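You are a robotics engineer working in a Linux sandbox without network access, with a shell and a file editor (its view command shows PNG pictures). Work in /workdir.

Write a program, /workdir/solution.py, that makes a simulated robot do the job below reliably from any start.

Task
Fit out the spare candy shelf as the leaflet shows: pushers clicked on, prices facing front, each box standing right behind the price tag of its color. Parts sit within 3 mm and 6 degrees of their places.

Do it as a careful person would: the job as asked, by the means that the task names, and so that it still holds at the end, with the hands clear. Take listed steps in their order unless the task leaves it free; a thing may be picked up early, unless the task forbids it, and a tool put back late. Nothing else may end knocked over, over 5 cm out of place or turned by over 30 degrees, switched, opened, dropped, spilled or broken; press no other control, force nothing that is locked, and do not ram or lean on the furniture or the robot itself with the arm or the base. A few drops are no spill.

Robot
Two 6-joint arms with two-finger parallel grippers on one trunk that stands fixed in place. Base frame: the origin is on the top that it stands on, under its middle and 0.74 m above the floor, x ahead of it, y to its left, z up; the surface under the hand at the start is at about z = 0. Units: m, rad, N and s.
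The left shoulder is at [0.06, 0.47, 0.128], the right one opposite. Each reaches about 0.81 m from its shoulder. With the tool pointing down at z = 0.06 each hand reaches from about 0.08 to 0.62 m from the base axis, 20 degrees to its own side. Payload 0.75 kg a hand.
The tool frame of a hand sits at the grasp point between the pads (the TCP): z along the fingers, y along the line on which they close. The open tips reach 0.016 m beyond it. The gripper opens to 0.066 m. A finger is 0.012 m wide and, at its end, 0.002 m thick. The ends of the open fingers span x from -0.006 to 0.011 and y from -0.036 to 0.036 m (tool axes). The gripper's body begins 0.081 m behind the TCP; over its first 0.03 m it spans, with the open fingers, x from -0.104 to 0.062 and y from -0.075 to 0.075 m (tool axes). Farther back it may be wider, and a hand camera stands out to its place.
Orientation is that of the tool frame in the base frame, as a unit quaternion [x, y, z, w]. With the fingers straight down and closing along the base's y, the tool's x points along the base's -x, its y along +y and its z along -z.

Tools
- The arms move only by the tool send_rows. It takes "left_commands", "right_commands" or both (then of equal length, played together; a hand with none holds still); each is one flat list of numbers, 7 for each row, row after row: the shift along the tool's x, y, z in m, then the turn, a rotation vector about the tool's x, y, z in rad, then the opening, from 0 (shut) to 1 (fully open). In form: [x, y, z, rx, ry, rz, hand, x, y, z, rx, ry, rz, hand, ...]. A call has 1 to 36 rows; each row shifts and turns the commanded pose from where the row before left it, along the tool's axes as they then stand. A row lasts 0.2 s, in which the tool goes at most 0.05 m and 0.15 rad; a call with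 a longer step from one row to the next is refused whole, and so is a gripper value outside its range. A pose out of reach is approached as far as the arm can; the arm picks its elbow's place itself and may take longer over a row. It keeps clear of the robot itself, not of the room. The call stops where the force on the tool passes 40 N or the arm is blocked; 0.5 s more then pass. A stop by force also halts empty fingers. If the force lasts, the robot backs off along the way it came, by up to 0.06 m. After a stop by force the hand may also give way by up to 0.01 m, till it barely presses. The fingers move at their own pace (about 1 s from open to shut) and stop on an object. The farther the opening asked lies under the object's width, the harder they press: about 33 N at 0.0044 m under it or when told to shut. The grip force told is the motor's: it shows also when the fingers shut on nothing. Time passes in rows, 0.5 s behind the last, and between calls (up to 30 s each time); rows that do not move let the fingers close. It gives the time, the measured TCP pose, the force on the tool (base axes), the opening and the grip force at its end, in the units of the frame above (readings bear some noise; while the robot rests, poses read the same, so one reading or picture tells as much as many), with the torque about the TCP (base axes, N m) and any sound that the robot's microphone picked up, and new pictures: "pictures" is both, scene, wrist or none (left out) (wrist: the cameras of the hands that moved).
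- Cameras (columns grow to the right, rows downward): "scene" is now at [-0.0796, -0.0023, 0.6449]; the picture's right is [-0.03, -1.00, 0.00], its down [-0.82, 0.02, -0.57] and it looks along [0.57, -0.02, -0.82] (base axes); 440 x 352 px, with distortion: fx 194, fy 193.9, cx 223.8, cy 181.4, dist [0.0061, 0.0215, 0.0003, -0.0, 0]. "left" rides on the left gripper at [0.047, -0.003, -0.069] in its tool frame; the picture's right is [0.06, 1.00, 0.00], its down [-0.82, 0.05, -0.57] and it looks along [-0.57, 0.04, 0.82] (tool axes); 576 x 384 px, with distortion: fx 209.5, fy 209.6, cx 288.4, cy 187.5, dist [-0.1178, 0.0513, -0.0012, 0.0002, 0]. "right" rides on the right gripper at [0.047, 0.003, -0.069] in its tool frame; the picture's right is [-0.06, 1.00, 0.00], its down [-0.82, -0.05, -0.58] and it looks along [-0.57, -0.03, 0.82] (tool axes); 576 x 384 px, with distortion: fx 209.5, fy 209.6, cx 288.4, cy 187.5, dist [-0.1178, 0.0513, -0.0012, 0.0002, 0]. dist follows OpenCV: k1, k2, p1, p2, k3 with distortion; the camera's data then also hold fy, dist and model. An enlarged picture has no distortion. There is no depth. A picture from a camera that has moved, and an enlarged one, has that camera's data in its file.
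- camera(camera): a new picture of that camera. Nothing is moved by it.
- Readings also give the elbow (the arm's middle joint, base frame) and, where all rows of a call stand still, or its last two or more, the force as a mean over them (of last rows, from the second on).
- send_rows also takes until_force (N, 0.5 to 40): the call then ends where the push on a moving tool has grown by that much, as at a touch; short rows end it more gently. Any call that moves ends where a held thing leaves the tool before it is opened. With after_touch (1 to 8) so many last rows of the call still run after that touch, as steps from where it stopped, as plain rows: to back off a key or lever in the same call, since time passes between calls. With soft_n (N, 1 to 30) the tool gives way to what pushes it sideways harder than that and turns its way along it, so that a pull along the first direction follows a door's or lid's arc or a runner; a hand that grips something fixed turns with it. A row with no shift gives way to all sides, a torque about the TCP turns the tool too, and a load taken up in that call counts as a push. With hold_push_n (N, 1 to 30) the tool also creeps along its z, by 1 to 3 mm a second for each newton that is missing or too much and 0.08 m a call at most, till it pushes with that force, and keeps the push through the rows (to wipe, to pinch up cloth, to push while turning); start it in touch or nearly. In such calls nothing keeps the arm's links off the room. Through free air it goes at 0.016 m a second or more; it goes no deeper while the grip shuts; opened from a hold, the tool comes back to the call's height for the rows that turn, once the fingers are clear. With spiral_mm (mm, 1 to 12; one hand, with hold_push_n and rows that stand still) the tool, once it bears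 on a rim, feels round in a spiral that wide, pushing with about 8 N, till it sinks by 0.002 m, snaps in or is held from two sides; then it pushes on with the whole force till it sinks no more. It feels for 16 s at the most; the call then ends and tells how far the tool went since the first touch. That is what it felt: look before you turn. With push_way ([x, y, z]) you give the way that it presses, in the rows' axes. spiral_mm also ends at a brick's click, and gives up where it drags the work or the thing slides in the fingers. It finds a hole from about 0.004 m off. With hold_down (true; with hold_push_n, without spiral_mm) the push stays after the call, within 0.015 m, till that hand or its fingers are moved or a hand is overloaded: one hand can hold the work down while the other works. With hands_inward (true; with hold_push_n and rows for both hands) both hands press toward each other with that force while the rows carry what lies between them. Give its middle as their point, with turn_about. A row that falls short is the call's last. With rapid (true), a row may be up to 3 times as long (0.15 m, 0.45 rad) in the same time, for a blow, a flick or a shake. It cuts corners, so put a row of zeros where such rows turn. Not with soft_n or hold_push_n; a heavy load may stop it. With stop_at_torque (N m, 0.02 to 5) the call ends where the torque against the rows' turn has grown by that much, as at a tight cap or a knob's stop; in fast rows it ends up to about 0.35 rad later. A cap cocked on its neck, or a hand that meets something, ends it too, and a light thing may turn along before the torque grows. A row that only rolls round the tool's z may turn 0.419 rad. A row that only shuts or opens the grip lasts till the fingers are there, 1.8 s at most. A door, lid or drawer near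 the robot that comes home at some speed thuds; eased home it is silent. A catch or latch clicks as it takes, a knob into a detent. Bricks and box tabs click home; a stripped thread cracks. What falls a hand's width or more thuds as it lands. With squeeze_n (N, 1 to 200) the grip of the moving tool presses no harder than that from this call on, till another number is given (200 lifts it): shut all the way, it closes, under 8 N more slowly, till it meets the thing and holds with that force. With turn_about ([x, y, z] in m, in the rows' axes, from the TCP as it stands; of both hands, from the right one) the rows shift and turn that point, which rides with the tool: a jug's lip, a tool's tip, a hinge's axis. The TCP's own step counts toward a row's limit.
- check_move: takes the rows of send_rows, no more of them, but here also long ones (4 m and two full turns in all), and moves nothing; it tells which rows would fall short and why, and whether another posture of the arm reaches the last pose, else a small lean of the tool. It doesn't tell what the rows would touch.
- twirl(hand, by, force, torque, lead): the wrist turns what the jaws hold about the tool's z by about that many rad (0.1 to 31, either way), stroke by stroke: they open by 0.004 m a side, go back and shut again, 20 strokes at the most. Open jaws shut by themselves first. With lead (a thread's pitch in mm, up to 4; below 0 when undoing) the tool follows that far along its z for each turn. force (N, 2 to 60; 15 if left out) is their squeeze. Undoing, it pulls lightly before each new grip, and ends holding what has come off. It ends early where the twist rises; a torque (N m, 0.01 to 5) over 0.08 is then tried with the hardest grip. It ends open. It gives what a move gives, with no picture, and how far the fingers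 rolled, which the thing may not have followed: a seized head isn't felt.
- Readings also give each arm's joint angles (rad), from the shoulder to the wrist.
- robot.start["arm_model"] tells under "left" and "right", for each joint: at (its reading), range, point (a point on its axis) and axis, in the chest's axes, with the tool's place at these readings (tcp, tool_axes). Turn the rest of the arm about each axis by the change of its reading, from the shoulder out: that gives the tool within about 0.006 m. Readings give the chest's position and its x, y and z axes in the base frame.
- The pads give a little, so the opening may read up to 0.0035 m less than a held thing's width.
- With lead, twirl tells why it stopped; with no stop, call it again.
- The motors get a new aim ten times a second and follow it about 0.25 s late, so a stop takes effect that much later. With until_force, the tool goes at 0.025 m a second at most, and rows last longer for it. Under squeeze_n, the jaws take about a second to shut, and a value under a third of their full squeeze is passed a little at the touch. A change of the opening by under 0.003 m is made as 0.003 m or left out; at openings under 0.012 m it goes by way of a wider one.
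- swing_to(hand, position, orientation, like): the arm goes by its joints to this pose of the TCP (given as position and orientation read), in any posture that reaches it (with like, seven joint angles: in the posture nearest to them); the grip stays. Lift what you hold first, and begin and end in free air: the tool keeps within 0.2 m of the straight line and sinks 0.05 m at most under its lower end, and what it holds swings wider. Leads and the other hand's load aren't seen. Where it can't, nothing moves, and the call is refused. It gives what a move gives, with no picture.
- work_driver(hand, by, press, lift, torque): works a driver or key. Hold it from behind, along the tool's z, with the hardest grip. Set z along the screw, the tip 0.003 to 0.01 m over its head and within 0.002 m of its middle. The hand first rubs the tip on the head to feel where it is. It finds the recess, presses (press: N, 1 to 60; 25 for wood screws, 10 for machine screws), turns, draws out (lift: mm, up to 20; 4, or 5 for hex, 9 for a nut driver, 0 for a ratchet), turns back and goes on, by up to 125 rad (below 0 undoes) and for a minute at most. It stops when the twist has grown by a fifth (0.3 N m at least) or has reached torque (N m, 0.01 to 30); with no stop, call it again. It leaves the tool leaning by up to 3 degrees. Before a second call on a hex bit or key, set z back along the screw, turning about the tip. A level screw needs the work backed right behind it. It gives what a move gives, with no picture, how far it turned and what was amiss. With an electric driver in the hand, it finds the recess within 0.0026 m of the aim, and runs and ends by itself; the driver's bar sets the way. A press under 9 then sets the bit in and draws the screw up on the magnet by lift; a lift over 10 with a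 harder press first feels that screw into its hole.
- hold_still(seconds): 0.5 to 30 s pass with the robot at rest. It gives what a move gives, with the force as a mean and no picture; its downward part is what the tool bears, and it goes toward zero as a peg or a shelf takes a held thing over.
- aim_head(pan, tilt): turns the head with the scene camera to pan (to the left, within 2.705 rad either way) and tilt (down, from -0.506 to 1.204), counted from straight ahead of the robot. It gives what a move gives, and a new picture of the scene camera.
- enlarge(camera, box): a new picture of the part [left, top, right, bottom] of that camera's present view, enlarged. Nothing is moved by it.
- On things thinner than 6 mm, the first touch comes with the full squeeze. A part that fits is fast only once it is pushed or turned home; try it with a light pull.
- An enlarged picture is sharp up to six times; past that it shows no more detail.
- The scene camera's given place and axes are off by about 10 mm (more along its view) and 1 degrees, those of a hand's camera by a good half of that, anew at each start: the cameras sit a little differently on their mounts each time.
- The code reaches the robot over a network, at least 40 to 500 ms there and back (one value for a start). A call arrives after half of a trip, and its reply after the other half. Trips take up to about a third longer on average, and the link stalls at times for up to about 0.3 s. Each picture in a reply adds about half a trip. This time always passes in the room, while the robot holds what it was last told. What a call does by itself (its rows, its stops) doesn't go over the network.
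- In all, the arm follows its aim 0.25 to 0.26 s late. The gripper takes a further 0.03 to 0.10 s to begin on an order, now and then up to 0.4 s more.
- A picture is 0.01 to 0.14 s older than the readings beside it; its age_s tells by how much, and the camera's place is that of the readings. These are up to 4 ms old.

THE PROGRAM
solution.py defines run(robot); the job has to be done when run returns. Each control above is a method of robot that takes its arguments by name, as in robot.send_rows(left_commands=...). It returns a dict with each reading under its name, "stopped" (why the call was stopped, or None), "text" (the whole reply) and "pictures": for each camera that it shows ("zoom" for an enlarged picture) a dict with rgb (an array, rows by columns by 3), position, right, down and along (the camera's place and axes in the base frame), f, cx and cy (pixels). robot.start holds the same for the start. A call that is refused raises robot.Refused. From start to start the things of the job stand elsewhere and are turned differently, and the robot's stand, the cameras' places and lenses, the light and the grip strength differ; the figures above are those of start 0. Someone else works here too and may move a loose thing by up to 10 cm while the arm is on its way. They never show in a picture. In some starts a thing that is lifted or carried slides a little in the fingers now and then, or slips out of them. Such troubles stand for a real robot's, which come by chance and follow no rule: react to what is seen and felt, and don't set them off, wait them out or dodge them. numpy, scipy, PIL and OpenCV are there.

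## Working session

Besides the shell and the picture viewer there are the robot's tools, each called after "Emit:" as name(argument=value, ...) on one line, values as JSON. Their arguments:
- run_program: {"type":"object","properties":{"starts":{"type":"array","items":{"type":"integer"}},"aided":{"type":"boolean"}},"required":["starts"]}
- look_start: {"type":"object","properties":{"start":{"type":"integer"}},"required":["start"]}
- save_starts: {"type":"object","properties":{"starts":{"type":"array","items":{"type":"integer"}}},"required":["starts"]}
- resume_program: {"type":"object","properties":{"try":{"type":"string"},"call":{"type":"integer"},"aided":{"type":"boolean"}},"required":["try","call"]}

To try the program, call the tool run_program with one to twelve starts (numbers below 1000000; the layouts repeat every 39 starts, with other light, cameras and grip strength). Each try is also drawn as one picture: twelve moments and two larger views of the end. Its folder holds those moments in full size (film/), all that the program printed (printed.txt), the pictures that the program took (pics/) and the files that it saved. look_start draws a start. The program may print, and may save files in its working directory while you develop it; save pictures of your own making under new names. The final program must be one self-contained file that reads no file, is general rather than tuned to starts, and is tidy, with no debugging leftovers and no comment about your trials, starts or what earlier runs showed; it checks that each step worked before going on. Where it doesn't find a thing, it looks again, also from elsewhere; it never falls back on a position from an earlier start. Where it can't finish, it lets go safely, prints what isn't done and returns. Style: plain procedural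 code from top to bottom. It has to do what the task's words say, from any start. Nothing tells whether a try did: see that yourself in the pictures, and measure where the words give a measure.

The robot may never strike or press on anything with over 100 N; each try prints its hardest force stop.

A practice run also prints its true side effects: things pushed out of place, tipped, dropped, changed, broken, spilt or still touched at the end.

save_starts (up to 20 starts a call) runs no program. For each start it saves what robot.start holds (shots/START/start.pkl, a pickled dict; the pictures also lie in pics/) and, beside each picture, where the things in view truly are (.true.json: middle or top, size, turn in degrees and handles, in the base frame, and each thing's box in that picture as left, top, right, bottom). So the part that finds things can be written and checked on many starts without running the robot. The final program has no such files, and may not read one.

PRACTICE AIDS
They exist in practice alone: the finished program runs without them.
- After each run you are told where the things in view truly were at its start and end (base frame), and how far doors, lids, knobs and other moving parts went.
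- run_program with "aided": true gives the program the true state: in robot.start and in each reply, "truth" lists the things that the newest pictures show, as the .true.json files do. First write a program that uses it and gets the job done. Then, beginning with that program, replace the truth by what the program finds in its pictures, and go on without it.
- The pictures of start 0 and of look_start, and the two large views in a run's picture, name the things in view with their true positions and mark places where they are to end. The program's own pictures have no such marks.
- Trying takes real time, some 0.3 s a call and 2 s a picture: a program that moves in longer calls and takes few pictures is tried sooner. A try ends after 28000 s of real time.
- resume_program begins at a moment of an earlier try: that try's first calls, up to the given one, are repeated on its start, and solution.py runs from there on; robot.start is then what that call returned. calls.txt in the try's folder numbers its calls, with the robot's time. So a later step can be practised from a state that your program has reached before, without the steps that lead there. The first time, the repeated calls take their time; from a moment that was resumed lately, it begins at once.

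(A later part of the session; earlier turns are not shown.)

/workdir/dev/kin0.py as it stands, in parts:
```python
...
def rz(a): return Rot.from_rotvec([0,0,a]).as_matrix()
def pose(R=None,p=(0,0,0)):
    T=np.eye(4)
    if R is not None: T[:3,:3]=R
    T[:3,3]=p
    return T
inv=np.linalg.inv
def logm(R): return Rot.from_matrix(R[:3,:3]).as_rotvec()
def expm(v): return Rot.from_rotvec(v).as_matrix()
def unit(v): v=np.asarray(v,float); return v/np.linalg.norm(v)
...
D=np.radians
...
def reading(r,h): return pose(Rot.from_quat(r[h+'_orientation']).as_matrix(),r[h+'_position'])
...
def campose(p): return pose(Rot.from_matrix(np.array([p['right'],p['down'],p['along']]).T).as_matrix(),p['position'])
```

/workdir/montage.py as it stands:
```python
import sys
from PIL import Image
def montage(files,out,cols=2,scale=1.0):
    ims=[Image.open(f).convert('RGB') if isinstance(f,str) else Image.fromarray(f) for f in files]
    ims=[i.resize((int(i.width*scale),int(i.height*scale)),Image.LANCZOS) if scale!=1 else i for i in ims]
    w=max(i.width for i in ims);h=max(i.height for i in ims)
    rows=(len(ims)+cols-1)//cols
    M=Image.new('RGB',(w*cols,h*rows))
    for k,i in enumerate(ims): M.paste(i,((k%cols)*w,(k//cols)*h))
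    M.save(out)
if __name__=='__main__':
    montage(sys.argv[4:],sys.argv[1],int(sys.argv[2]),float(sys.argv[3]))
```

View /workdir/m1.png

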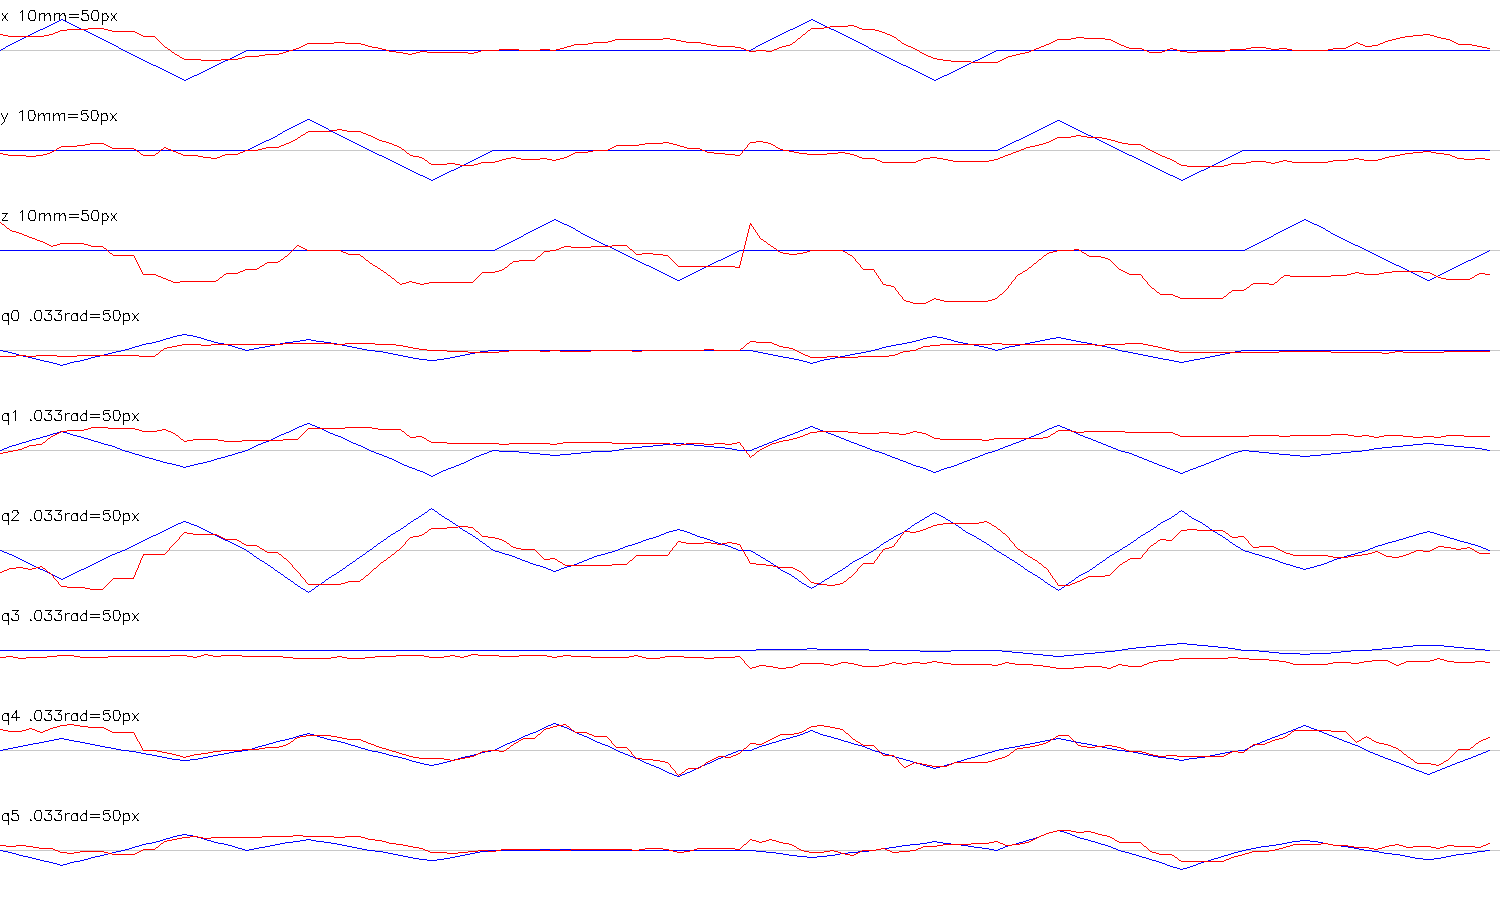

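View /workdir/m2.png

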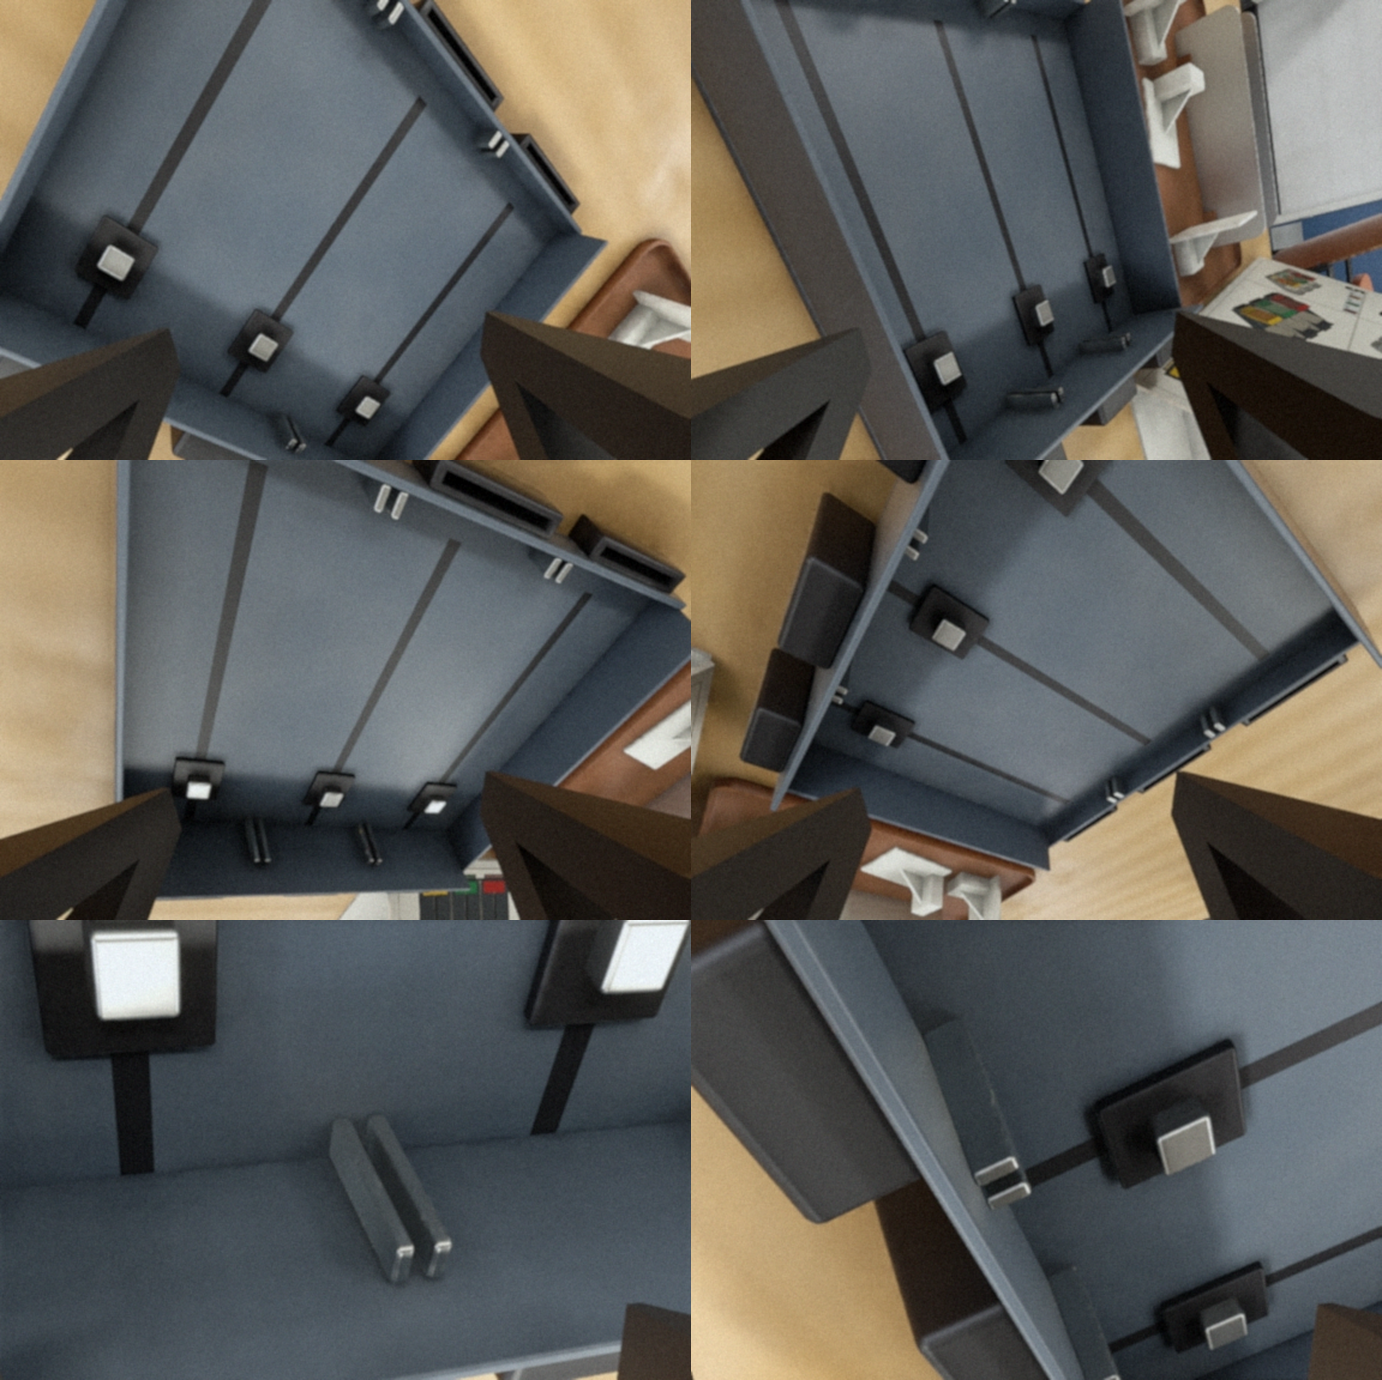

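View /workdir/m3.png

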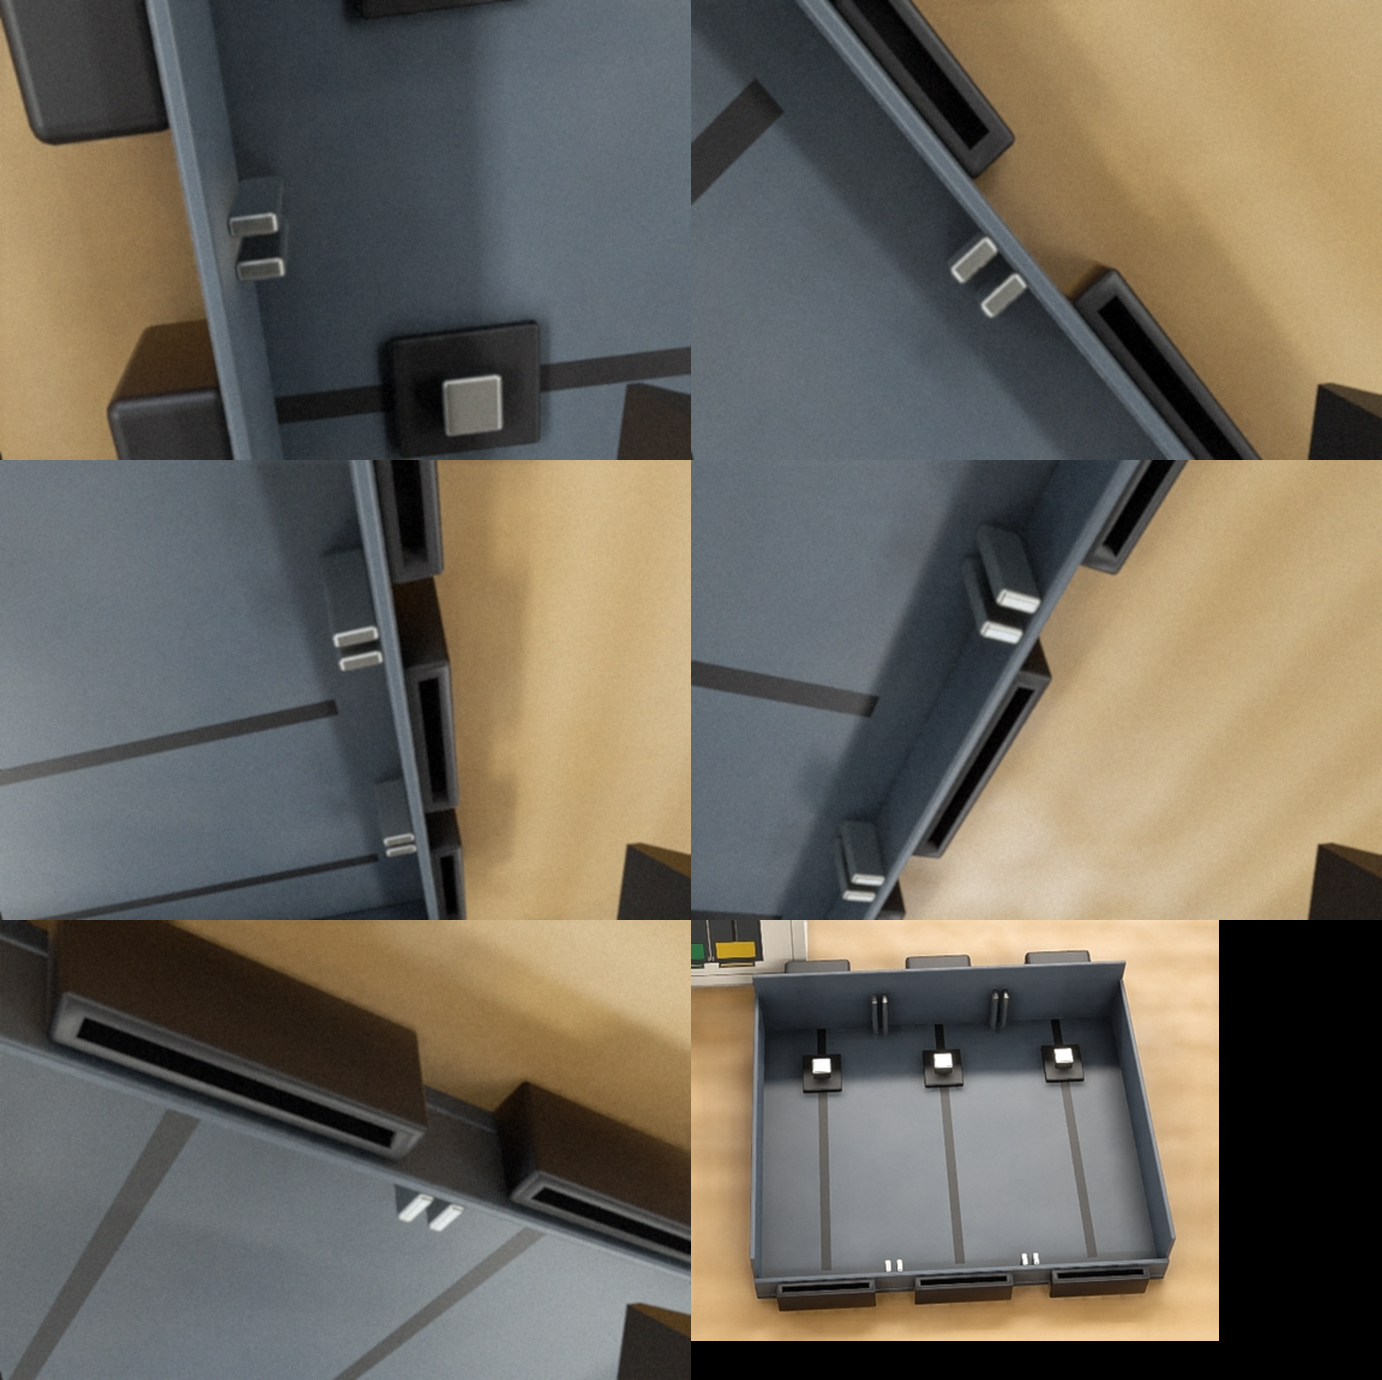

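View /workdir/m4.png

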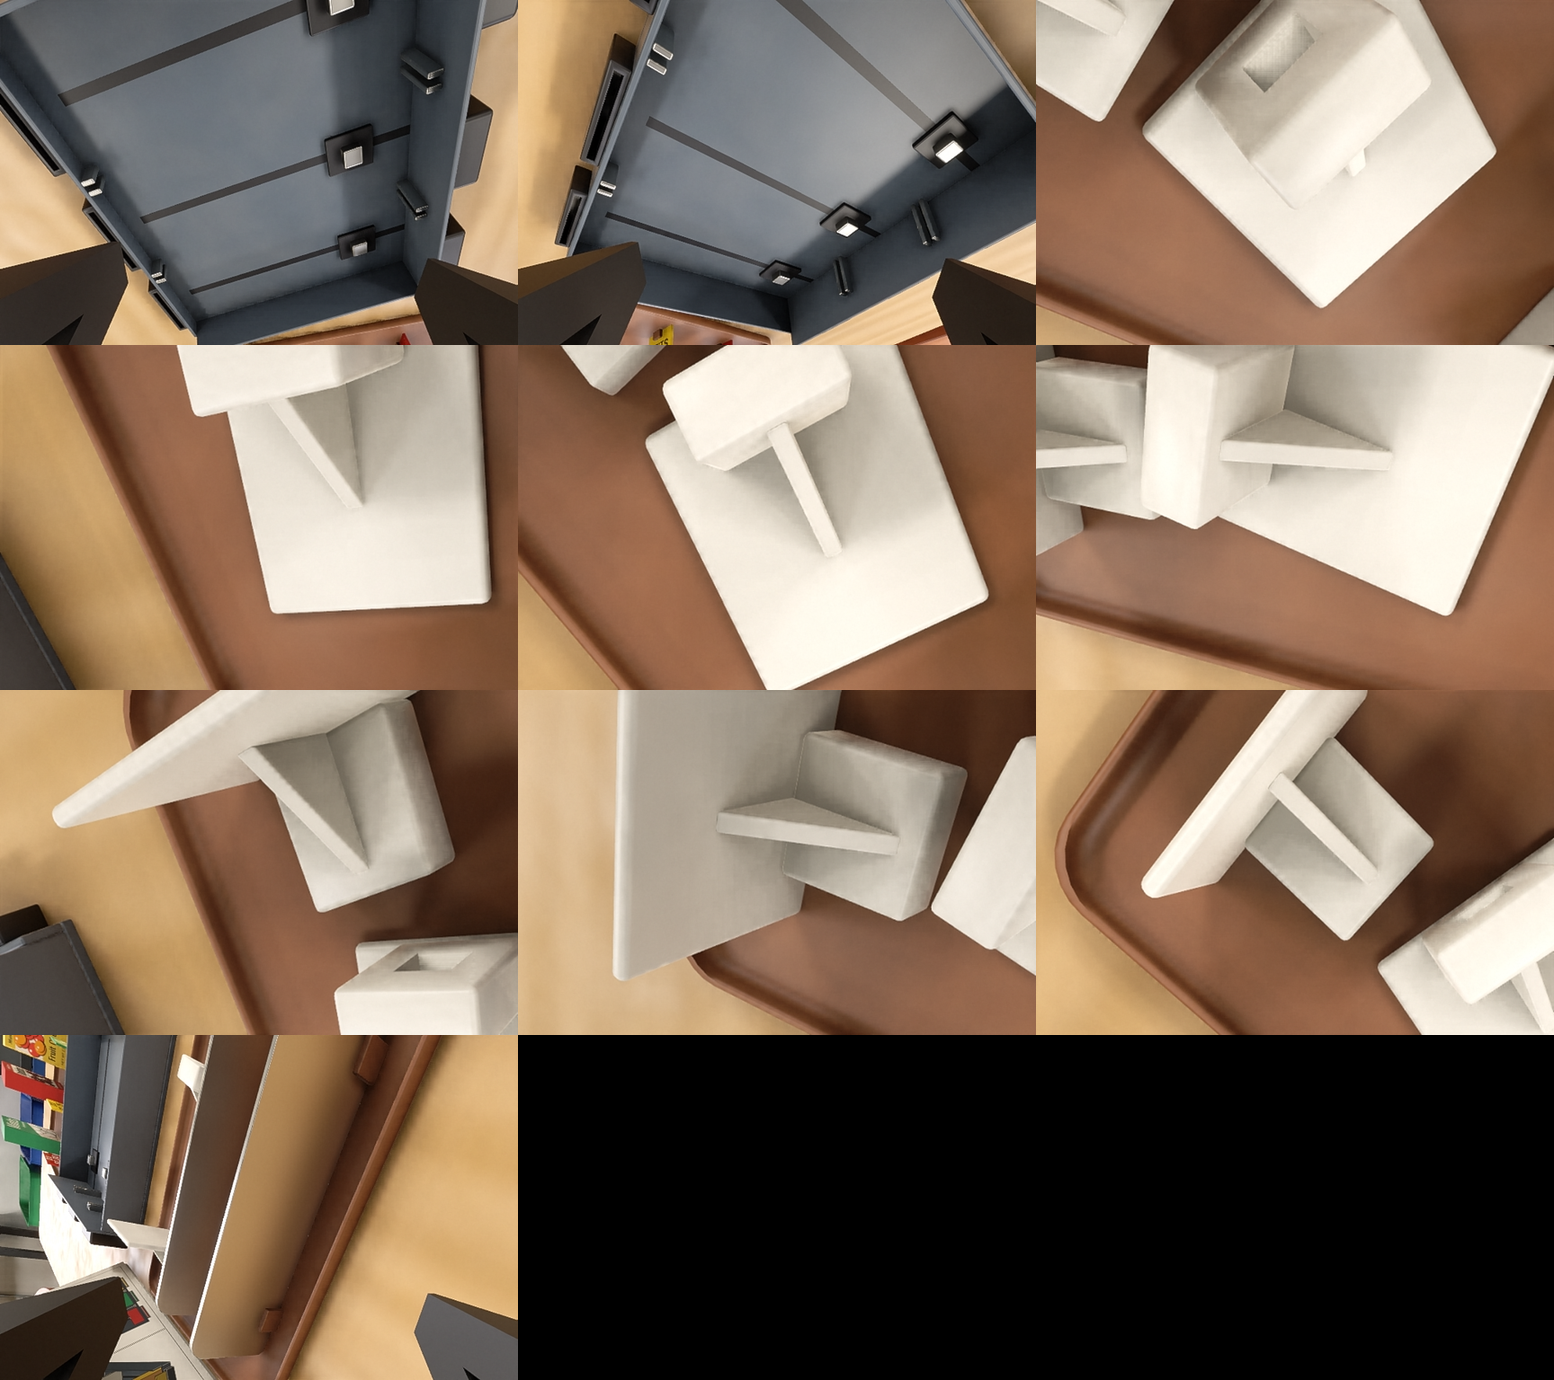

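```bash
cd /workdir; cat > dev/vis0.py <<'E'
import cv2
from scipy.spatial import ConvexHull
MM=1e-3
def box(x0,x1,y0,y1,z0,z1): return np.array([[x,y,z] for x in(x0,x1) for y in(y0,y1) for z in(z0,z1)])*MM
def prism(outline,y0,y1): return np.array([[x,y,z] for x,z in outline for y in(y0,y1)])*MM
def faces(V):
    P=[]
    for e in ConvexHull(V).equations:
        if not any(np.abs(e-p).max()<1e-6 for p in P): P.append(e)
    return np.array(P)
def solid_edges(V,P):
    on=np.abs(V@P[:,:3].T+P[:,3])<1e-7;E=[]
    for i in range(len(P)):
        for j in range(i):
            k=np.flatnonzero(on[:,i]&on[:,j])
            if len(k)==2: E.append((V[k[0]],V[k[1]],P[i,:3],P[j,:3]))
    return E
def project(v,P):
    z=np.maximum(P[:,2:3],1e-4);x=P[:,:2]/z
    if v['dist'] is not None:
        k1,k2,p1,p2,_=v['dist'];r=np.minimum((x*x).sum(1),4);a,b=x.T
        x=x*(1+k1*r+k2*r*r)[:,None]+np.c_[2*p1*a*b+p2*(r+2*a*a),p1*(r+2*b*b)+2*p2*a*b]
    return x*v['f']+v['c']
def mkview(p):
    return dict(f=np.array([p['f'],p.get('fy',p['f'])]),c=np.array([p['cx'],p['cy']]),dist=p.get('dist'),rgb=p['rgb'],T=campose(p))
def rays(v,uv):
    K=np.array([[v['f'][0],0,v['c'][0]],[0,v['f'][1],v['c'][1]],[0,0,1]])
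    x=cv2.undistortPoints(np.asarray(uv,float).reshape(-1,1,2),K,v['dist']).reshape(-1,2)
    return np.c_[x,np.ones(len(x))]
def apply(T,P): return P@T[:3,:3].T+T[:3,3]
def backproject(v,T,uv,z):
    d=rays(v,uv)@T[:3,:3].T
    return T[:3,3]+d*((z-T[2,3])/d[:,2])[:,None]
E
cat > /tmp/t.py <<'E'
exec(open('dev/kin0.py').read());exec(open('dev/vis0.py').read())
L=pickle.load(open('runs/006_start0/log.pkl','rb'))
Z=[e for e in L if e[0]=='pic' and 'zoom' in e[4]['pictures']]
v=mkview(Z[11][4]['pictures']['zoom'])
S=pose(rz(D(1)),(0.365,-0.052,0));T=inv(S)@v['T']
def bp(name,u,w,z): print(name,backproject(v,T,[[(u-691)/1.2,(w-920)/1.2]],z*MM)[0]*1000)
bp('backL',752,979,60);bp('backR',1125,961,60);bp('frontL bottom',754,1297,0);bp('frontR bottom',1164,1277,0)
for u,w in((821,1066),(943,1060),(1063,1055)): bp('stud',u,w,17)
for u,w in((827,1270),(960,1263),(1093,1257)): bp('stripe end',u,w,3)
for u,w in((821,1029),(939,1024),(1055,1020)): bp('stripe back',u,w,3)
for u,w in((803,1055),(841,1055),(803,1090),(842,1090)): bp('pad',u,w,6)
for u,w in((888,1266),(899,1266),(1025,1259),(1036,1259)): bp('fpost',u,w,24)
for u,w in((875,998),(884,998),(996,993),(1005,993)): bp('rpost',u,w,40)
for u,w in((776,1290),(875,1286),(1051,1278),(1150,1274)): bp('holder',u,w,22)
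for u,w in((785,962),(849,960),(1025,953),(1089,951)): bp('motor',u,w,40)
for u,w in((751,1260),(1174,1238),(1117,982)): bp('sidewall',u,w,42)
for u,w in((754,1279),(1167,1259)): bp('frontwall',u,w,24)
E
python3 /tmp/t.py
```

```text
backL [ 99.7247 138.2045  60.    ]
backR [ 104.2156 -105.0554   60.    ]
frontL bottom [-99.6633 137.6962   0.    ]
frontR bottom [ -97.6656 -107.7878    0.    ]
stud [60.2287 96.4695 17.    ]
stud [61.5267 15.9563 17.    ]
stud [ 62.0476 -63.7153  17.    ]
stripe end [-85.0952  94.1126   3.    ]
stripe end [-84.038   14.1057   3.    ]
stripe end [-83.662  -66.4124   3.    ]
stripe back [104.0047  97.2629   3.    ]
stripe back [104.7075  15.8985   3.    ]
stripe back [104.5741 -64.4812   3.    ]
pad [ 79.1022 109.2524   6.    ]
pad [77.9044 83.6622  6.    ]
pad [ 49.3577 109.0725   6.    ]
pad [48.1538 83.3503  6.    ]
fpost [-95.8348  57.4729  24.    ]
fpost [-96.1338  51.0845  24.    ]
fpost [-94.9154 -22.547   24.    ]
fpost [-95.2155 -28.9593  24.    ]
rpost [97.5479 59.2534 40.    ]
rpost [97.2698 53.3115 40.    ]
rpost [ 98.2084 -21.004   40.    ]
rpost [ 97.9294 -26.9645  40.    ]
holder [-107.4564  122.4338   22.    ]
holder [-107.5227   65.4105   22.    ]
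holder [-107.06    -36.6252   22.    ]
holder [-107.1259  -94.35     22.    ]
motor [132.7816 119.1417  40.    ]
motor [132.6025  75.8904  40.    ]
motor [133.4982 -43.7576  40.    ]
motor [133.319  -87.4675  40.    ]
sidewall [-98.4166 134.8482  42.    ]
sidewall [ -95.2868 -106.8735   42.    ]
sidewall [ 102.3968 -101.99     42.    ]
frontwall [-100.775   135.0475   24.    ]
frontwall [ -98.7898 -105.3246   24.    ]
```

```bash
cd /workdir; cat > dev/vis0.py <<'E'
import cv2
MM=1e-3
def apply(T,P): return np.asarray(P)@T[:3,:3].T+T[:3,3]
def normed(V): return V/np.maximum(np.linalg.norm(V,axis=-1,keepdims=True),1e-12)
def prism(outline,y0,y1,r=0.0,sign=0,edges='outline',weight=1.0,hides=True):
    return dict(xz=np.array(outline,float)*MM,y=(y0*MM,y1*MM),r=r*MM,sign=sign,edges=edges,weight=weight,hides=hides)
def block(x0,x1,y0,y1,z0,z1,**kw): return prism([(x0,z0),(x1,z0),(x1,z1),(x0,z1)],y0,y1,**kw)
def build(solids,spacing=0.003):
    rows=[];planes=[];corners=[]
    for si,s in enumerate(solids):
        xz=s['xz'];A,B=(np.insert(xz,1,y,axis=1) for y in s['y'])
        d=np.roll(A,-1,0)-A;N=normed(np.c_[d[:,2],0*d[:,0],-d[:,0]]);Y=np.array([0,1.,0])
        corners.append(np.r_[A,B])
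        if s['hides']: planes.append(np.r_[np.c_[N,-(N*A).sum(1)],[[0,-1,0,s['y'][0]],[0,1,0,-s['y'][1]]]])
        for i in range(len(A)):
            for a,b,n1,n2 in((A[i],B[i],N[i],N[i-1]),(A[i],A[i]+d[i],N[i],-Y),(B[i],B[i]+d[i],N[i],Y)):
                if n2[2]>n1[2]: n1,n2=n2,n1
                if s['edges']=='none' or (s['edges']=='top' and n1[2]<0.5): continue
                length=np.linalg.norm(b-a)
                if length<0.0025 or n1@n2>0.9: continue
                k=max(2,int(length/spacing+0.377));m=min(0.25,(s['r']+0.0005)/length)
                for f in m+(1-2*m)*(np.arange(k)+0.5)/k:
                    rows.append([*(a+(b-a)*f-s['r']*(n1+n2)/(1+n1@n2)),*((b-a)/length),*n1,*n2,s['r'],s['sign'],s['weight'],s['edges']!='outline',s['edges']=='top',si])
    E=np.array(rows)
    return dict(P=E[:,:3],t=E[:,3:6],n1=E[:,6:9],n2=E[:,9:12],r=E[:,12],sign=E[:,13],weight=E[:,14],crease=E[:,15]>0,top=E[:,16]>0,solid=E[:,17].astype(int),planes=planes,corners=corners)
def project(v,P):
    x=P[...,:2]/np.maximum(P[...,2:3],1e-4)
    if v['dist'] is not None:
        k1,k2,p1,p2,_=v['dist'];a,b=x[...,0],x[...,1];r=np.minimum(a*a+b*b,4)
        x=x*(1+k1*r+k2*r*r)[...,None]+np.stack([2*p1*a*b+p2*(r+2*a*a),p1*(r+2*b*b)+2*p2*a*b],-1)
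    return x*v['f']+v['c']
def mkview(p):
    img=cv2.GaussianBlur(p['rgb'].astype(np.float32),(0,0),0.8)
    img=np.log(img+25)
    lum=img.mean(2)
    feat=np.dstack([lum,(img[...,0]-img[...,2])*0.7,(img[...,1]-lum)*1.2])
    return dict(f=np.array([p['f'],p.get('fy',p['f'])]),c=np.array([p['cx'],p['cy']]),dist=p.get('dist'),rgb=p['rgb'],feat=feat,T=campose(p))
def rays(v,uv):
    K=np.array([[v['f'][0],0,v['c'][0]],[0,v['f'][1],v['c'][1]],[0,0,1]])
    x=cv2.undistortPoints(np.asarray(uv,float).reshape(-1,1,2),K,v['dist']).reshape(-1,2)
    return np.c_[x,np.ones(len(x))]
def backproject(v,T,uv,z):
    d=rays(v,uv)@T[:3,:3].T
    return T[:3,3]+d*((z-T[2,3])/d[:,2])[:,None]
def hidden(planes,eye,P,grow=-0.0001,skip=0.0003):
    out=np.zeros(len(P),bool);d=eye-P;start=skip/np.linalg.norm(d,axis=1)
    for pl in planes:
        a=P@pl[:,:3].T+pl[:,3]-grow;b=d@pl[:,:3].T
        t=-a/np.where(np.abs(b)<1e-12,1e-12,b)
        out|=np.maximum(np.where(b<0,t,-9).max(1),start)<np.minimum(np.where(b>=0,t,9).min(1),1)
    return out
def contour(m,eye):
    ray=normed(eye-m['P']);f1,f2=(m['n1']*ray).sum(1),(m['n2']*ray).sum(1)
    both=(f1>0)&(f2>0)
    keep=np.where(both,m['crease']&(np.minimum(f1,f2)>0.02)|(np.minimum(f1,f2)<0.03),(f1>0)|(f2>0))&(~m['top']|(f1>0.15))
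    crease=both&m['crease']
    side=normed(np.cross(m['t'],ray))
    ref=np.where(crease[:,None],m['n2']-m['n1'],m['n1']+m['n2'])
    side*=np.sign((side*ref).sum(1))[:,None]
    mid=normed(m['n1']*np.where(m['top'],0.3,1)[:,None]+m['n2'])
    P=m['P']+m['r'][:,None]*np.where(crease[:,None],mid,side)
    return P,side,keep&(np.abs((m['t']*ray).sum(1))<0.97),crease
def visible(m,v,Toc,others=()):
    """Toc: object to camera"""
    eye=inv(Toc)[:3,3]
    P,side,keep,crease=contour(m,eye)
    Pc=apply(Toc,P);uv=project(v,Pc);h,w=v['feat'].shape[:2]
    keep&=(Pc[:,2]>0.02)&(uv>4).all(1)&(uv<[w-5,h-5]).all(1)
    i=np.flatnonzero(keep)
    i=i[~hidden(m['planes'],eye,P[i],-0.0003,0.0012)]
    for planes,T,grow in others:
        Ti=inv(T);i=i[~hidden(planes,Ti[:3,3],apply(Ti,Pc[i]),grow,0.002+2*grow)]
    t=normed(project(v,apply(Toc,P[i]+1e-4*m['t'][i]))-uv[i]);n=np.c_[-t[:,1],t[:,0]]
    n*=np.sign(((project(v,apply(Toc,P[i]+1e-4*side[i]))-uv[i])*n).sum(1))[:,None]
    sign=np.where(crease[i]&~m['top'][i],0,m['sign'][i])
    return dict(i=i,P=P[i],uv=uv[i],n=n,sign=sign,weight=m['weight'][i]*np.where(crease[i]&~m['top'][i],0.3,1))
def sample(img,xy):
    xy=xy.astype(np.float32)
    return cv2.remap(img,xy[...,0],xy[...,1],cv2.INTER_LINEAR,borderMode=cv2.BORDER_REPLICATE)
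def measure(v,e,reach):
    k=int(np.ceil(reach))+2;s=np.arange(-k,k+1.)
    xy=e['uv'][:,None]+s[None,:,None]*e['n'][:,None];t=np.c_[e['n'][:,1],-e['n'][:,0]][:,None]
    prof=sum(sample(v['feat'],xy+a*t) for a in(-1.5,0,1.5))/3
    g=prof[:,:-2]-prof[:,2:];s=s[1:-1]
    G=np.where(e['sign'][:,None]!=0,np.maximum(g[...,0]*e['sign'][:,None],0),np.linalg.norm(g,axis=2))
    peak=(G[:,1:-1]>=G[:,:-2])&(G[:,1:-1]>G[:,2:])
    j=(peak*G[:,1:-1]/(G[:,1:-1]+0.15)*np.exp(-0.7*(s[1:-1]/reach)**2)).argmax(1)+1
    r=np.arange(len(j));a,b,c=G[r,j-1],G[r,j],G[r,j+1]
    off=s[j]+np.clip(0.5*(a-c)/np.minimum(a-2*b+c,-1e-9),-.5,.5)
    return off,peak[r,j-1]*np.clip((b-0.03)/0.12,0,1)
def nudge(T,d): return T@pose(expm(d[3:]),d[:3])
def fit1(m,v,Toc,reaches=(12,8,5,3,2,2),others=(),prior=(0.02,0.1)):
    T0=Toc
    for reach in reaches:
        e=visible(m,v,Toc,others)
        if len(e['i'])<10: return Toc,0
        off,q=measure(v,e,reach);goal=e['uv']+off[:,None]*e['n']
        for it in range(3):
            res=lambda T:((project(v,apply(T,e['P']))-goal)*e['n']).sum(1)
            r=res(Toc);J=np.stack([(res(nudge(Toc,d*1e-6))-r)/1e-6 for d in np.eye(6)],1)
            w=q*e['weight']/(1+(r/(0.35*reach))**2)**2/(0.5*reach)**2
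            dd=inv(T0)@Toc;W=np.diag(np.repeat(prior,3)**-2.)
            Toc=nudge(Toc,-np.linalg.solve(J.T@(J*w[:,None])+W,J.T@(w*r)+W@np.r_[dd[:3,3],logm(dd)]))
    return Toc,float((q*e['weight']*np.exp(-(r/1.2)**2)).sum()/e['weight'].sum())
def coarse(m,v,Toc,span=0.1,roll=0.08,others=(),best=4):
    e=visible(m,v,Toc,others)
    if len(e['i'])<10: return [Toc]
    step=max(2.0,span*v['f'][0]/14)
    img=cv2.GaussianBlur(v['feat'],(0,0),step*0.5)
    gx,gy=(cv2.Sobel(img[...,0],cv2.CV_32F,a,1-a)*step/8 for a in(1,0));mag=np.hypot(gx,gy)+0.08
    g=np.dstack([gx/mag,gy/mag])
    k=np.arange(0,len(e['i']),max(1,len(e['i'])//250));Pc=apply(Toc,e['P'][k])
    axis=unit(Pc.mean(0));a=unit(np.cross([0,1,0],axis));b=np.cross(axis,a)
    s=np.arange(-span,span+1e-6,step/v['f'][0]);rr=np.linspace(-roll,roll,7)
    rv=np.array([a*i+b*j+axis*l for i in s for j in s for l in rr])
    Rs=expm(rv)
    G=sample(g,project(v,np.einsum('kij,nj->kni',Rs,Pc)))
    dot=-(G*e['n'][k]).sum(2)
    sc=((np.where(e['sign'][k]!=0,np.maximum(dot*e['sign'][k],0),np.abs(dot))**2)*e['weight'][k]).sum(1)
    out=[]
    for _ in range(best):
        j=sc.argmax();out.append(pose(Rs[j])@Toc);sc[np.linalg.norm((rv-rv[j]),axis=1)<2.5*step/v['f'][0]]=-1
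    return out
def draw(m,v,Toc,others=(),scale=2,img=None):
    if img is None: img=cv2.resize(v['rgb'],None,fx=scale,fy=scale,interpolation=cv2.INTER_CUBIC)
    e=visible(m,v,Toc,others)
    if not len(e['i']): return img
    off,q=measure(v,e,2)
    for uv,o,qq in zip(e['uv'],off,q):
        c=(0,255,0) if qq>0.3 and abs(o)<1 else (255,255,0) if qq>0.3 else (255,0,0)
        cv2.circle(img,tuple(np.round(((uv+0.5)*scale-0.5)*16).astype(int).tolist()),16,c,-1,cv2.LINE_AA,4)
    return img
E
cat > dev/shelf0.py <<'E'
SP=dict(t=3,D=101.,floor=3,hs=42,hb=60,hf=24,sx=60.,sh=6,sz=16,px=15,py=13,pz=6,stw=2.5,stx=-89,g0=2.0,g1=4.8,gl=8,gzr=40,gzf=24,hx=-113,hw=29,hz=22,slx=-108.5,slw=2,sll=25.8,slz=20,mx=124,mw=22,mz=44,mz0=3,ch=10,chz=10,pitch=80.,W=123.)
def shelf_solids(p):
    g=type('o',(),p);S=[]
    Do=g.D+g.t
    S.append(block(-Do,Do,-g.W,g.W,0,g.floor,edges='none'))
    S.append(block(g.D,Do,-g.W,g.W,0,g.hb,r=0.6,edges='outline',weight=0.5))
    S.append(block(-Do,-g.D,-g.W,g.W,0,g.hf,r=0.6,edges='outline',weight=0.5))
    for s in(1,-1):
        y=sorted([s*g.W,s*(g.W-g.t)])
        S.append(prism([(-Do,0),(Do,0),(Do,g.hs),(-Do+g.ch,g.hs),(-Do,g.hs-g.chz)],*y,r=0.6,weight=0.5))
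        for a in(1,-1):
            y=sorted([s*g.pitch/2+a*g.g0,s*g.pitch/2+a*g.g1])
            S.append(block(g.D-g.gl,g.D,*y,g.floor,g.gzr,r=0.6,sign=1,edges='top'))
            S.append(block(-g.D,-g.D+g.gl,*y,g.floor,g.gzf,r=0.6,sign=1,edges='top'))
    for y in(g.pitch,0,-g.pitch):
        S.append(block(g.stx,g.D,y-g.stw,y+g.stw,g.floor-1,g.floor,sign=-1,edges='top',hides=False))
        S.append(block(g.sx-g.px,g.sx+g.px,y-g.py,y+g.py,g.floor,g.pz,r=0.8,sign=-1))
        S.append(block(g.sx-g.sh,g.sx+g.sh,y-g.sh,y+g.sh,g.pz,g.sz,r=1.0,sign=1,edges='top'))
        S.append(block(g.hx,-Do,y-g.hw,y+g.hw,0,g.hz,r=0.8,sign=-1,hides=False))
        S.append(block(g.hx,-Do,y-g.hw,y+g.hw,0,g.slz,edges='none'))
        S.append(block(g.slx-g.slw,g.slx+g.slw,y-g.sll,y+g.sll,g.slz-1,g.slz,sign=-1,edges='top',hides=False))
        S.append(block(Do,g.mx,y-g.mw,y+g.mw,g.mz0,g.mz,r=2.5,sign=-1,weight=0.5))
    return S
from scipy.spatial import ConvexHull
def hull(V): return np.unique(np.round(ConvexHull(V).equations,6),axis=0)
def finger_planes(width):
    return [hull(np.array([[x,s*(width/2+y),z] for x,y,z in [(-.007,-0.001,.018),(.012,-0.001,.018),(-.007,.005,.018),(.012,.005,.018),(-.03,-0.001,-.06),(.022,-0.001,-.06),(-.03,.04,-.06),(.022,.04,-.06)]])) for s in(1,-1)]
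E
cat > /tmp/t.py <<'E'
import sys; sys.path.insert(0,'/workdir')
from montage import montage
for f in('kin0','vis0','shelf0'): exec(open(f'dev/{f}.py').read())
L=pickle.load(open('runs/006_start0/log.pkl','rb'))
P=[e for e in L if e[0]=='pic'][:27]
S=pose(rz(D(1)),(0.359,-0.052,0))
m=build(shelf_solids(SP));print(len(m['P']))
ims=[];out=[];import time
for e in P:
    t0=time.time()
    v=mkview(list(e[4]['pictures'].values())[0]);h=e[2]
    oth=[] if h=='scene' else [(finger_planes(0.066),inv(v['T'])@reading(e[4],h),0.001)]
    if v['dist'] is not None:
        c=[fit1(m,v,T,(6,4,3,2,2),oth) for T in coarse(m,v,inv(v['T'])@S,others=oth)]
        T,q=max(c,key=lambda a:a[1])
    else: T,q=fit1(m,v,T,(8,5,3,2,2),oth)
    d=inv(v['T'])@S@inv(T)
    print(h,e[1],'q %.2f'%q,d[:3,3]*1000,np.degrees(logm(d)),'%.2fs'%(time.time()-t0))
    out.append((h,list(e[4]['pictures'].values())[0],T,oth,e[4]))
    if v['dist'] is None: ims.append(draw(m,v,T,oth,scale=1.3))
pickle.dump(out,open('ba.pkl','wb'))
montage([ims[i] for i in(0,2,5,7,11,12)],'m1.png',2)
E
python3 /tmp/t.py
```

```text
3128Traceback (most recent call last):
  File "/tmp/t.py", line 12, in <module>
    oth=[] if h=='scene' else [(finger_planes(0.066),inv(v['T'])@reading(e[4],h),0.001)]
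                                                                 ~~~~~~~^^^^^^^^
  File "<string>", line 37, in reading
KeyError: 'right_orientation'
```

View /workdir/m1.png

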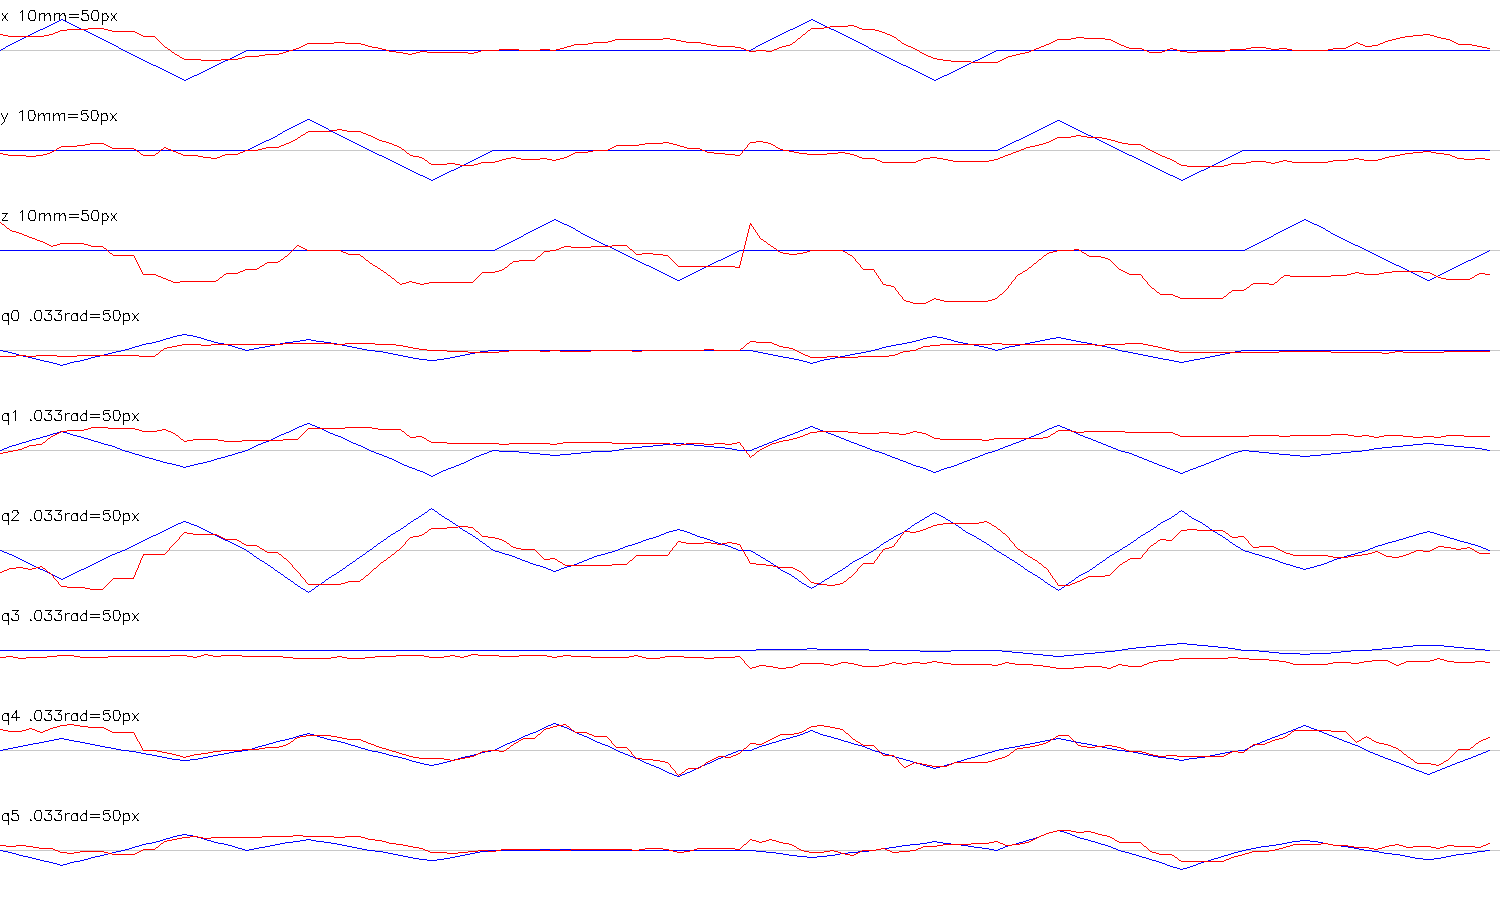

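```bash
cd /workdir; python3 - <<'E'
s=open('/tmp/t.py').read()
s=s.replace("P=[e for e in L if e[0]=='pic'][:27]","""P=[]
for e in L:
    if e[0]=='move': last=e[4]
    else: P.append((*e[:4],{**last,**e[4]}))
P=P[:28]""")
open('/tmp/t.py','w').write(s)
E
python3 /tmp/t.py
```

```text
3128
right ((0, 0, 0), -90, 70, 0.27) q 0.59 [ 2.3173  2.9584 -9.2712] [0.3541 2.1631 5.0158] 0.40s
right ((0, 0, 0), -90, 70, 0.27) q 0.59 [ 2.6805  3.6352 -9.3919] [0.6868 2.0421 4.9515] 0.04s
right ((0, 0, 0), -90, 40, 0.27) q 0.65 [ 15.3074  10.1893 -19.0919] [-2.0642  0.5407  5.3573] 0.31s
right ((0, 0, 0), -90, 40, 0.27) q 0.66 [ 12.8846  13.9887 -14.8754] [-1.1861  0.7544  5.8306] 0.04s
right ((0, 0, 0), -140, 45, 0.27) q 0.51 [ 0.8723  5.7914 -5.8   ] [ 2.0479 -2.5047  5.7579] 0.31s
right ((0, 0, 0), -140, 45, 0.27) q 0.47 [ 3.1211  7.745  -6.7971] [ 2.2565 -3.0469  5.222 ] 0.05s
right ((0, 0, 0), -45, 50, 0.27) q 0.45 [12.1323  2.8759 -0.9875] [-4.7181 -0.7651  2.2495] 0.32s
right ((0, 0, 0), -45, 50, 0.27) q 0.38 [14.1849  6.1904 -1.2182] [-4.1045 -1.2161  2.3121] 0.05s
right ((0.085, -0.04, 0.02), -150, 45, 0.17) q 0.61 [-0.8759  6.4179 -4.9398] [ 1.5237 -2.6542  6.4005] 0.29s
right ((0.085, -0.04, 0.02), -150, 45, 0.17) q 0.40 [ 3.489   6.089  -6.4686] [ 0.9995 -3.4504  4.5834] 0.02s
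right ((0.085, -0.04, 0.02), -90, 45, 0.17) q 0.41 [ 6.5376  1.0701 -9.8182] [-3.8388 -1.1192  5.4618] 0.31s
right ((0.085, -0.04, 0.02), -90, 45, 0.17) q 0.33 [ 15.1436   9.6378 -18.773 ] [-2.3872 -3.7003  5.0057] 0.03s
right ((0.085, -0.04, 0.02), -100, 80, 0.17) q 0.61 [-3.198  -2.0513 -4.1492] [-2.0869  3.1174  4.8811] 0.34s
right ((0.085, -0.04, 0.02), -100, 80, 0.17) q 0.43 [-6.9741 -0.3752 -2.6709] [-1.2611  4.2222  5.4032] 0.02s
right ((-0.105, -0.04, 0.02), -90, 85, 0.15) q 0.64 [ 2.5573  1.7426 -6.9664] [0.955  1.9485 5.6222] 0.30s
right ((-0.105, -0.04, 0.02), -90, 85, 0.15) q 0.60 [ -3.6942  -4.5723 -15.3809] [-2.3022  3.976   6.683 ] 0.02s
right ((-0.105, -0.04, 0.02), -90, 35, 0.17) q 0.47 [ 1.5523  8.593  -9.7903] [-1.568  -3.4846  5.5703] 0.32s
right ((-0.105, -0.04, 0.02), -90, 35, 0.17) q 0.64 [  2.3359  11.799  -14.9798] [-1.1432 -3.912   5.104 ] 0.03s
right ((-0.105, -0.04, 0.02), -45, 45, 0.17) q 0.54 [ 9.4159 -2.3187  1.3099] [-5.2921 -2.8119  2.7069] 0.24s
right ((-0.105, -0.04, 0.02), -45, 45, 0.17) q 0.47 [ 4.8165  5.8096 -8.3016] [-3.8993 -1.6047  4.143 ] 0.02s
right ((-0.105, -0.04, 0.02), -140, 35, 0.17) q 0.55 [ -1.6356   4.2621 -11.2944] [ 2.8158 -4.3722  5.3124] 0.34s
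right ((-0.105, -0.04, 0.02), -140, 35, 0.17) q 0.40 [ -2.0573   3.8186 -12.5161] [ 2.4802 -4.2793  5.2661] 0.03s
scene clear q 0.57 [ 11.29     7.921  -21.9326] [0.062  0.4057 0.5413] 0.31s
scene clear q 0.58 [ 8.632   2.4448 -6.216 ] [-0.3767  0.5297  0.4109] 0.05s
left ((0, 0, 0), 90, 60, 0.27) q 0.56 [11.7761  3.2469 11.9072] [-0.3435 -2.5385 -3.0892] 0.36s
left ((0, 0, 0), 90, 60, 0.27) q 0.47 [ 8.1606  3.8242 14.5644] [-0.0305 -2.0103 -2.8733] 0.05s
left ((0, 0, 0), 135, 45, 0.27) q 0.57 [-6.822   8.1847 10.3047] [ 1.8813  0.9742 -1.7806] 0.31s
left ((0, 0, 0), 135, 45, 0.27) q 0.49 [-6.2624  9.9029 11.2411] [ 2.3913  0.6875 -1.7392] 0.05s
```

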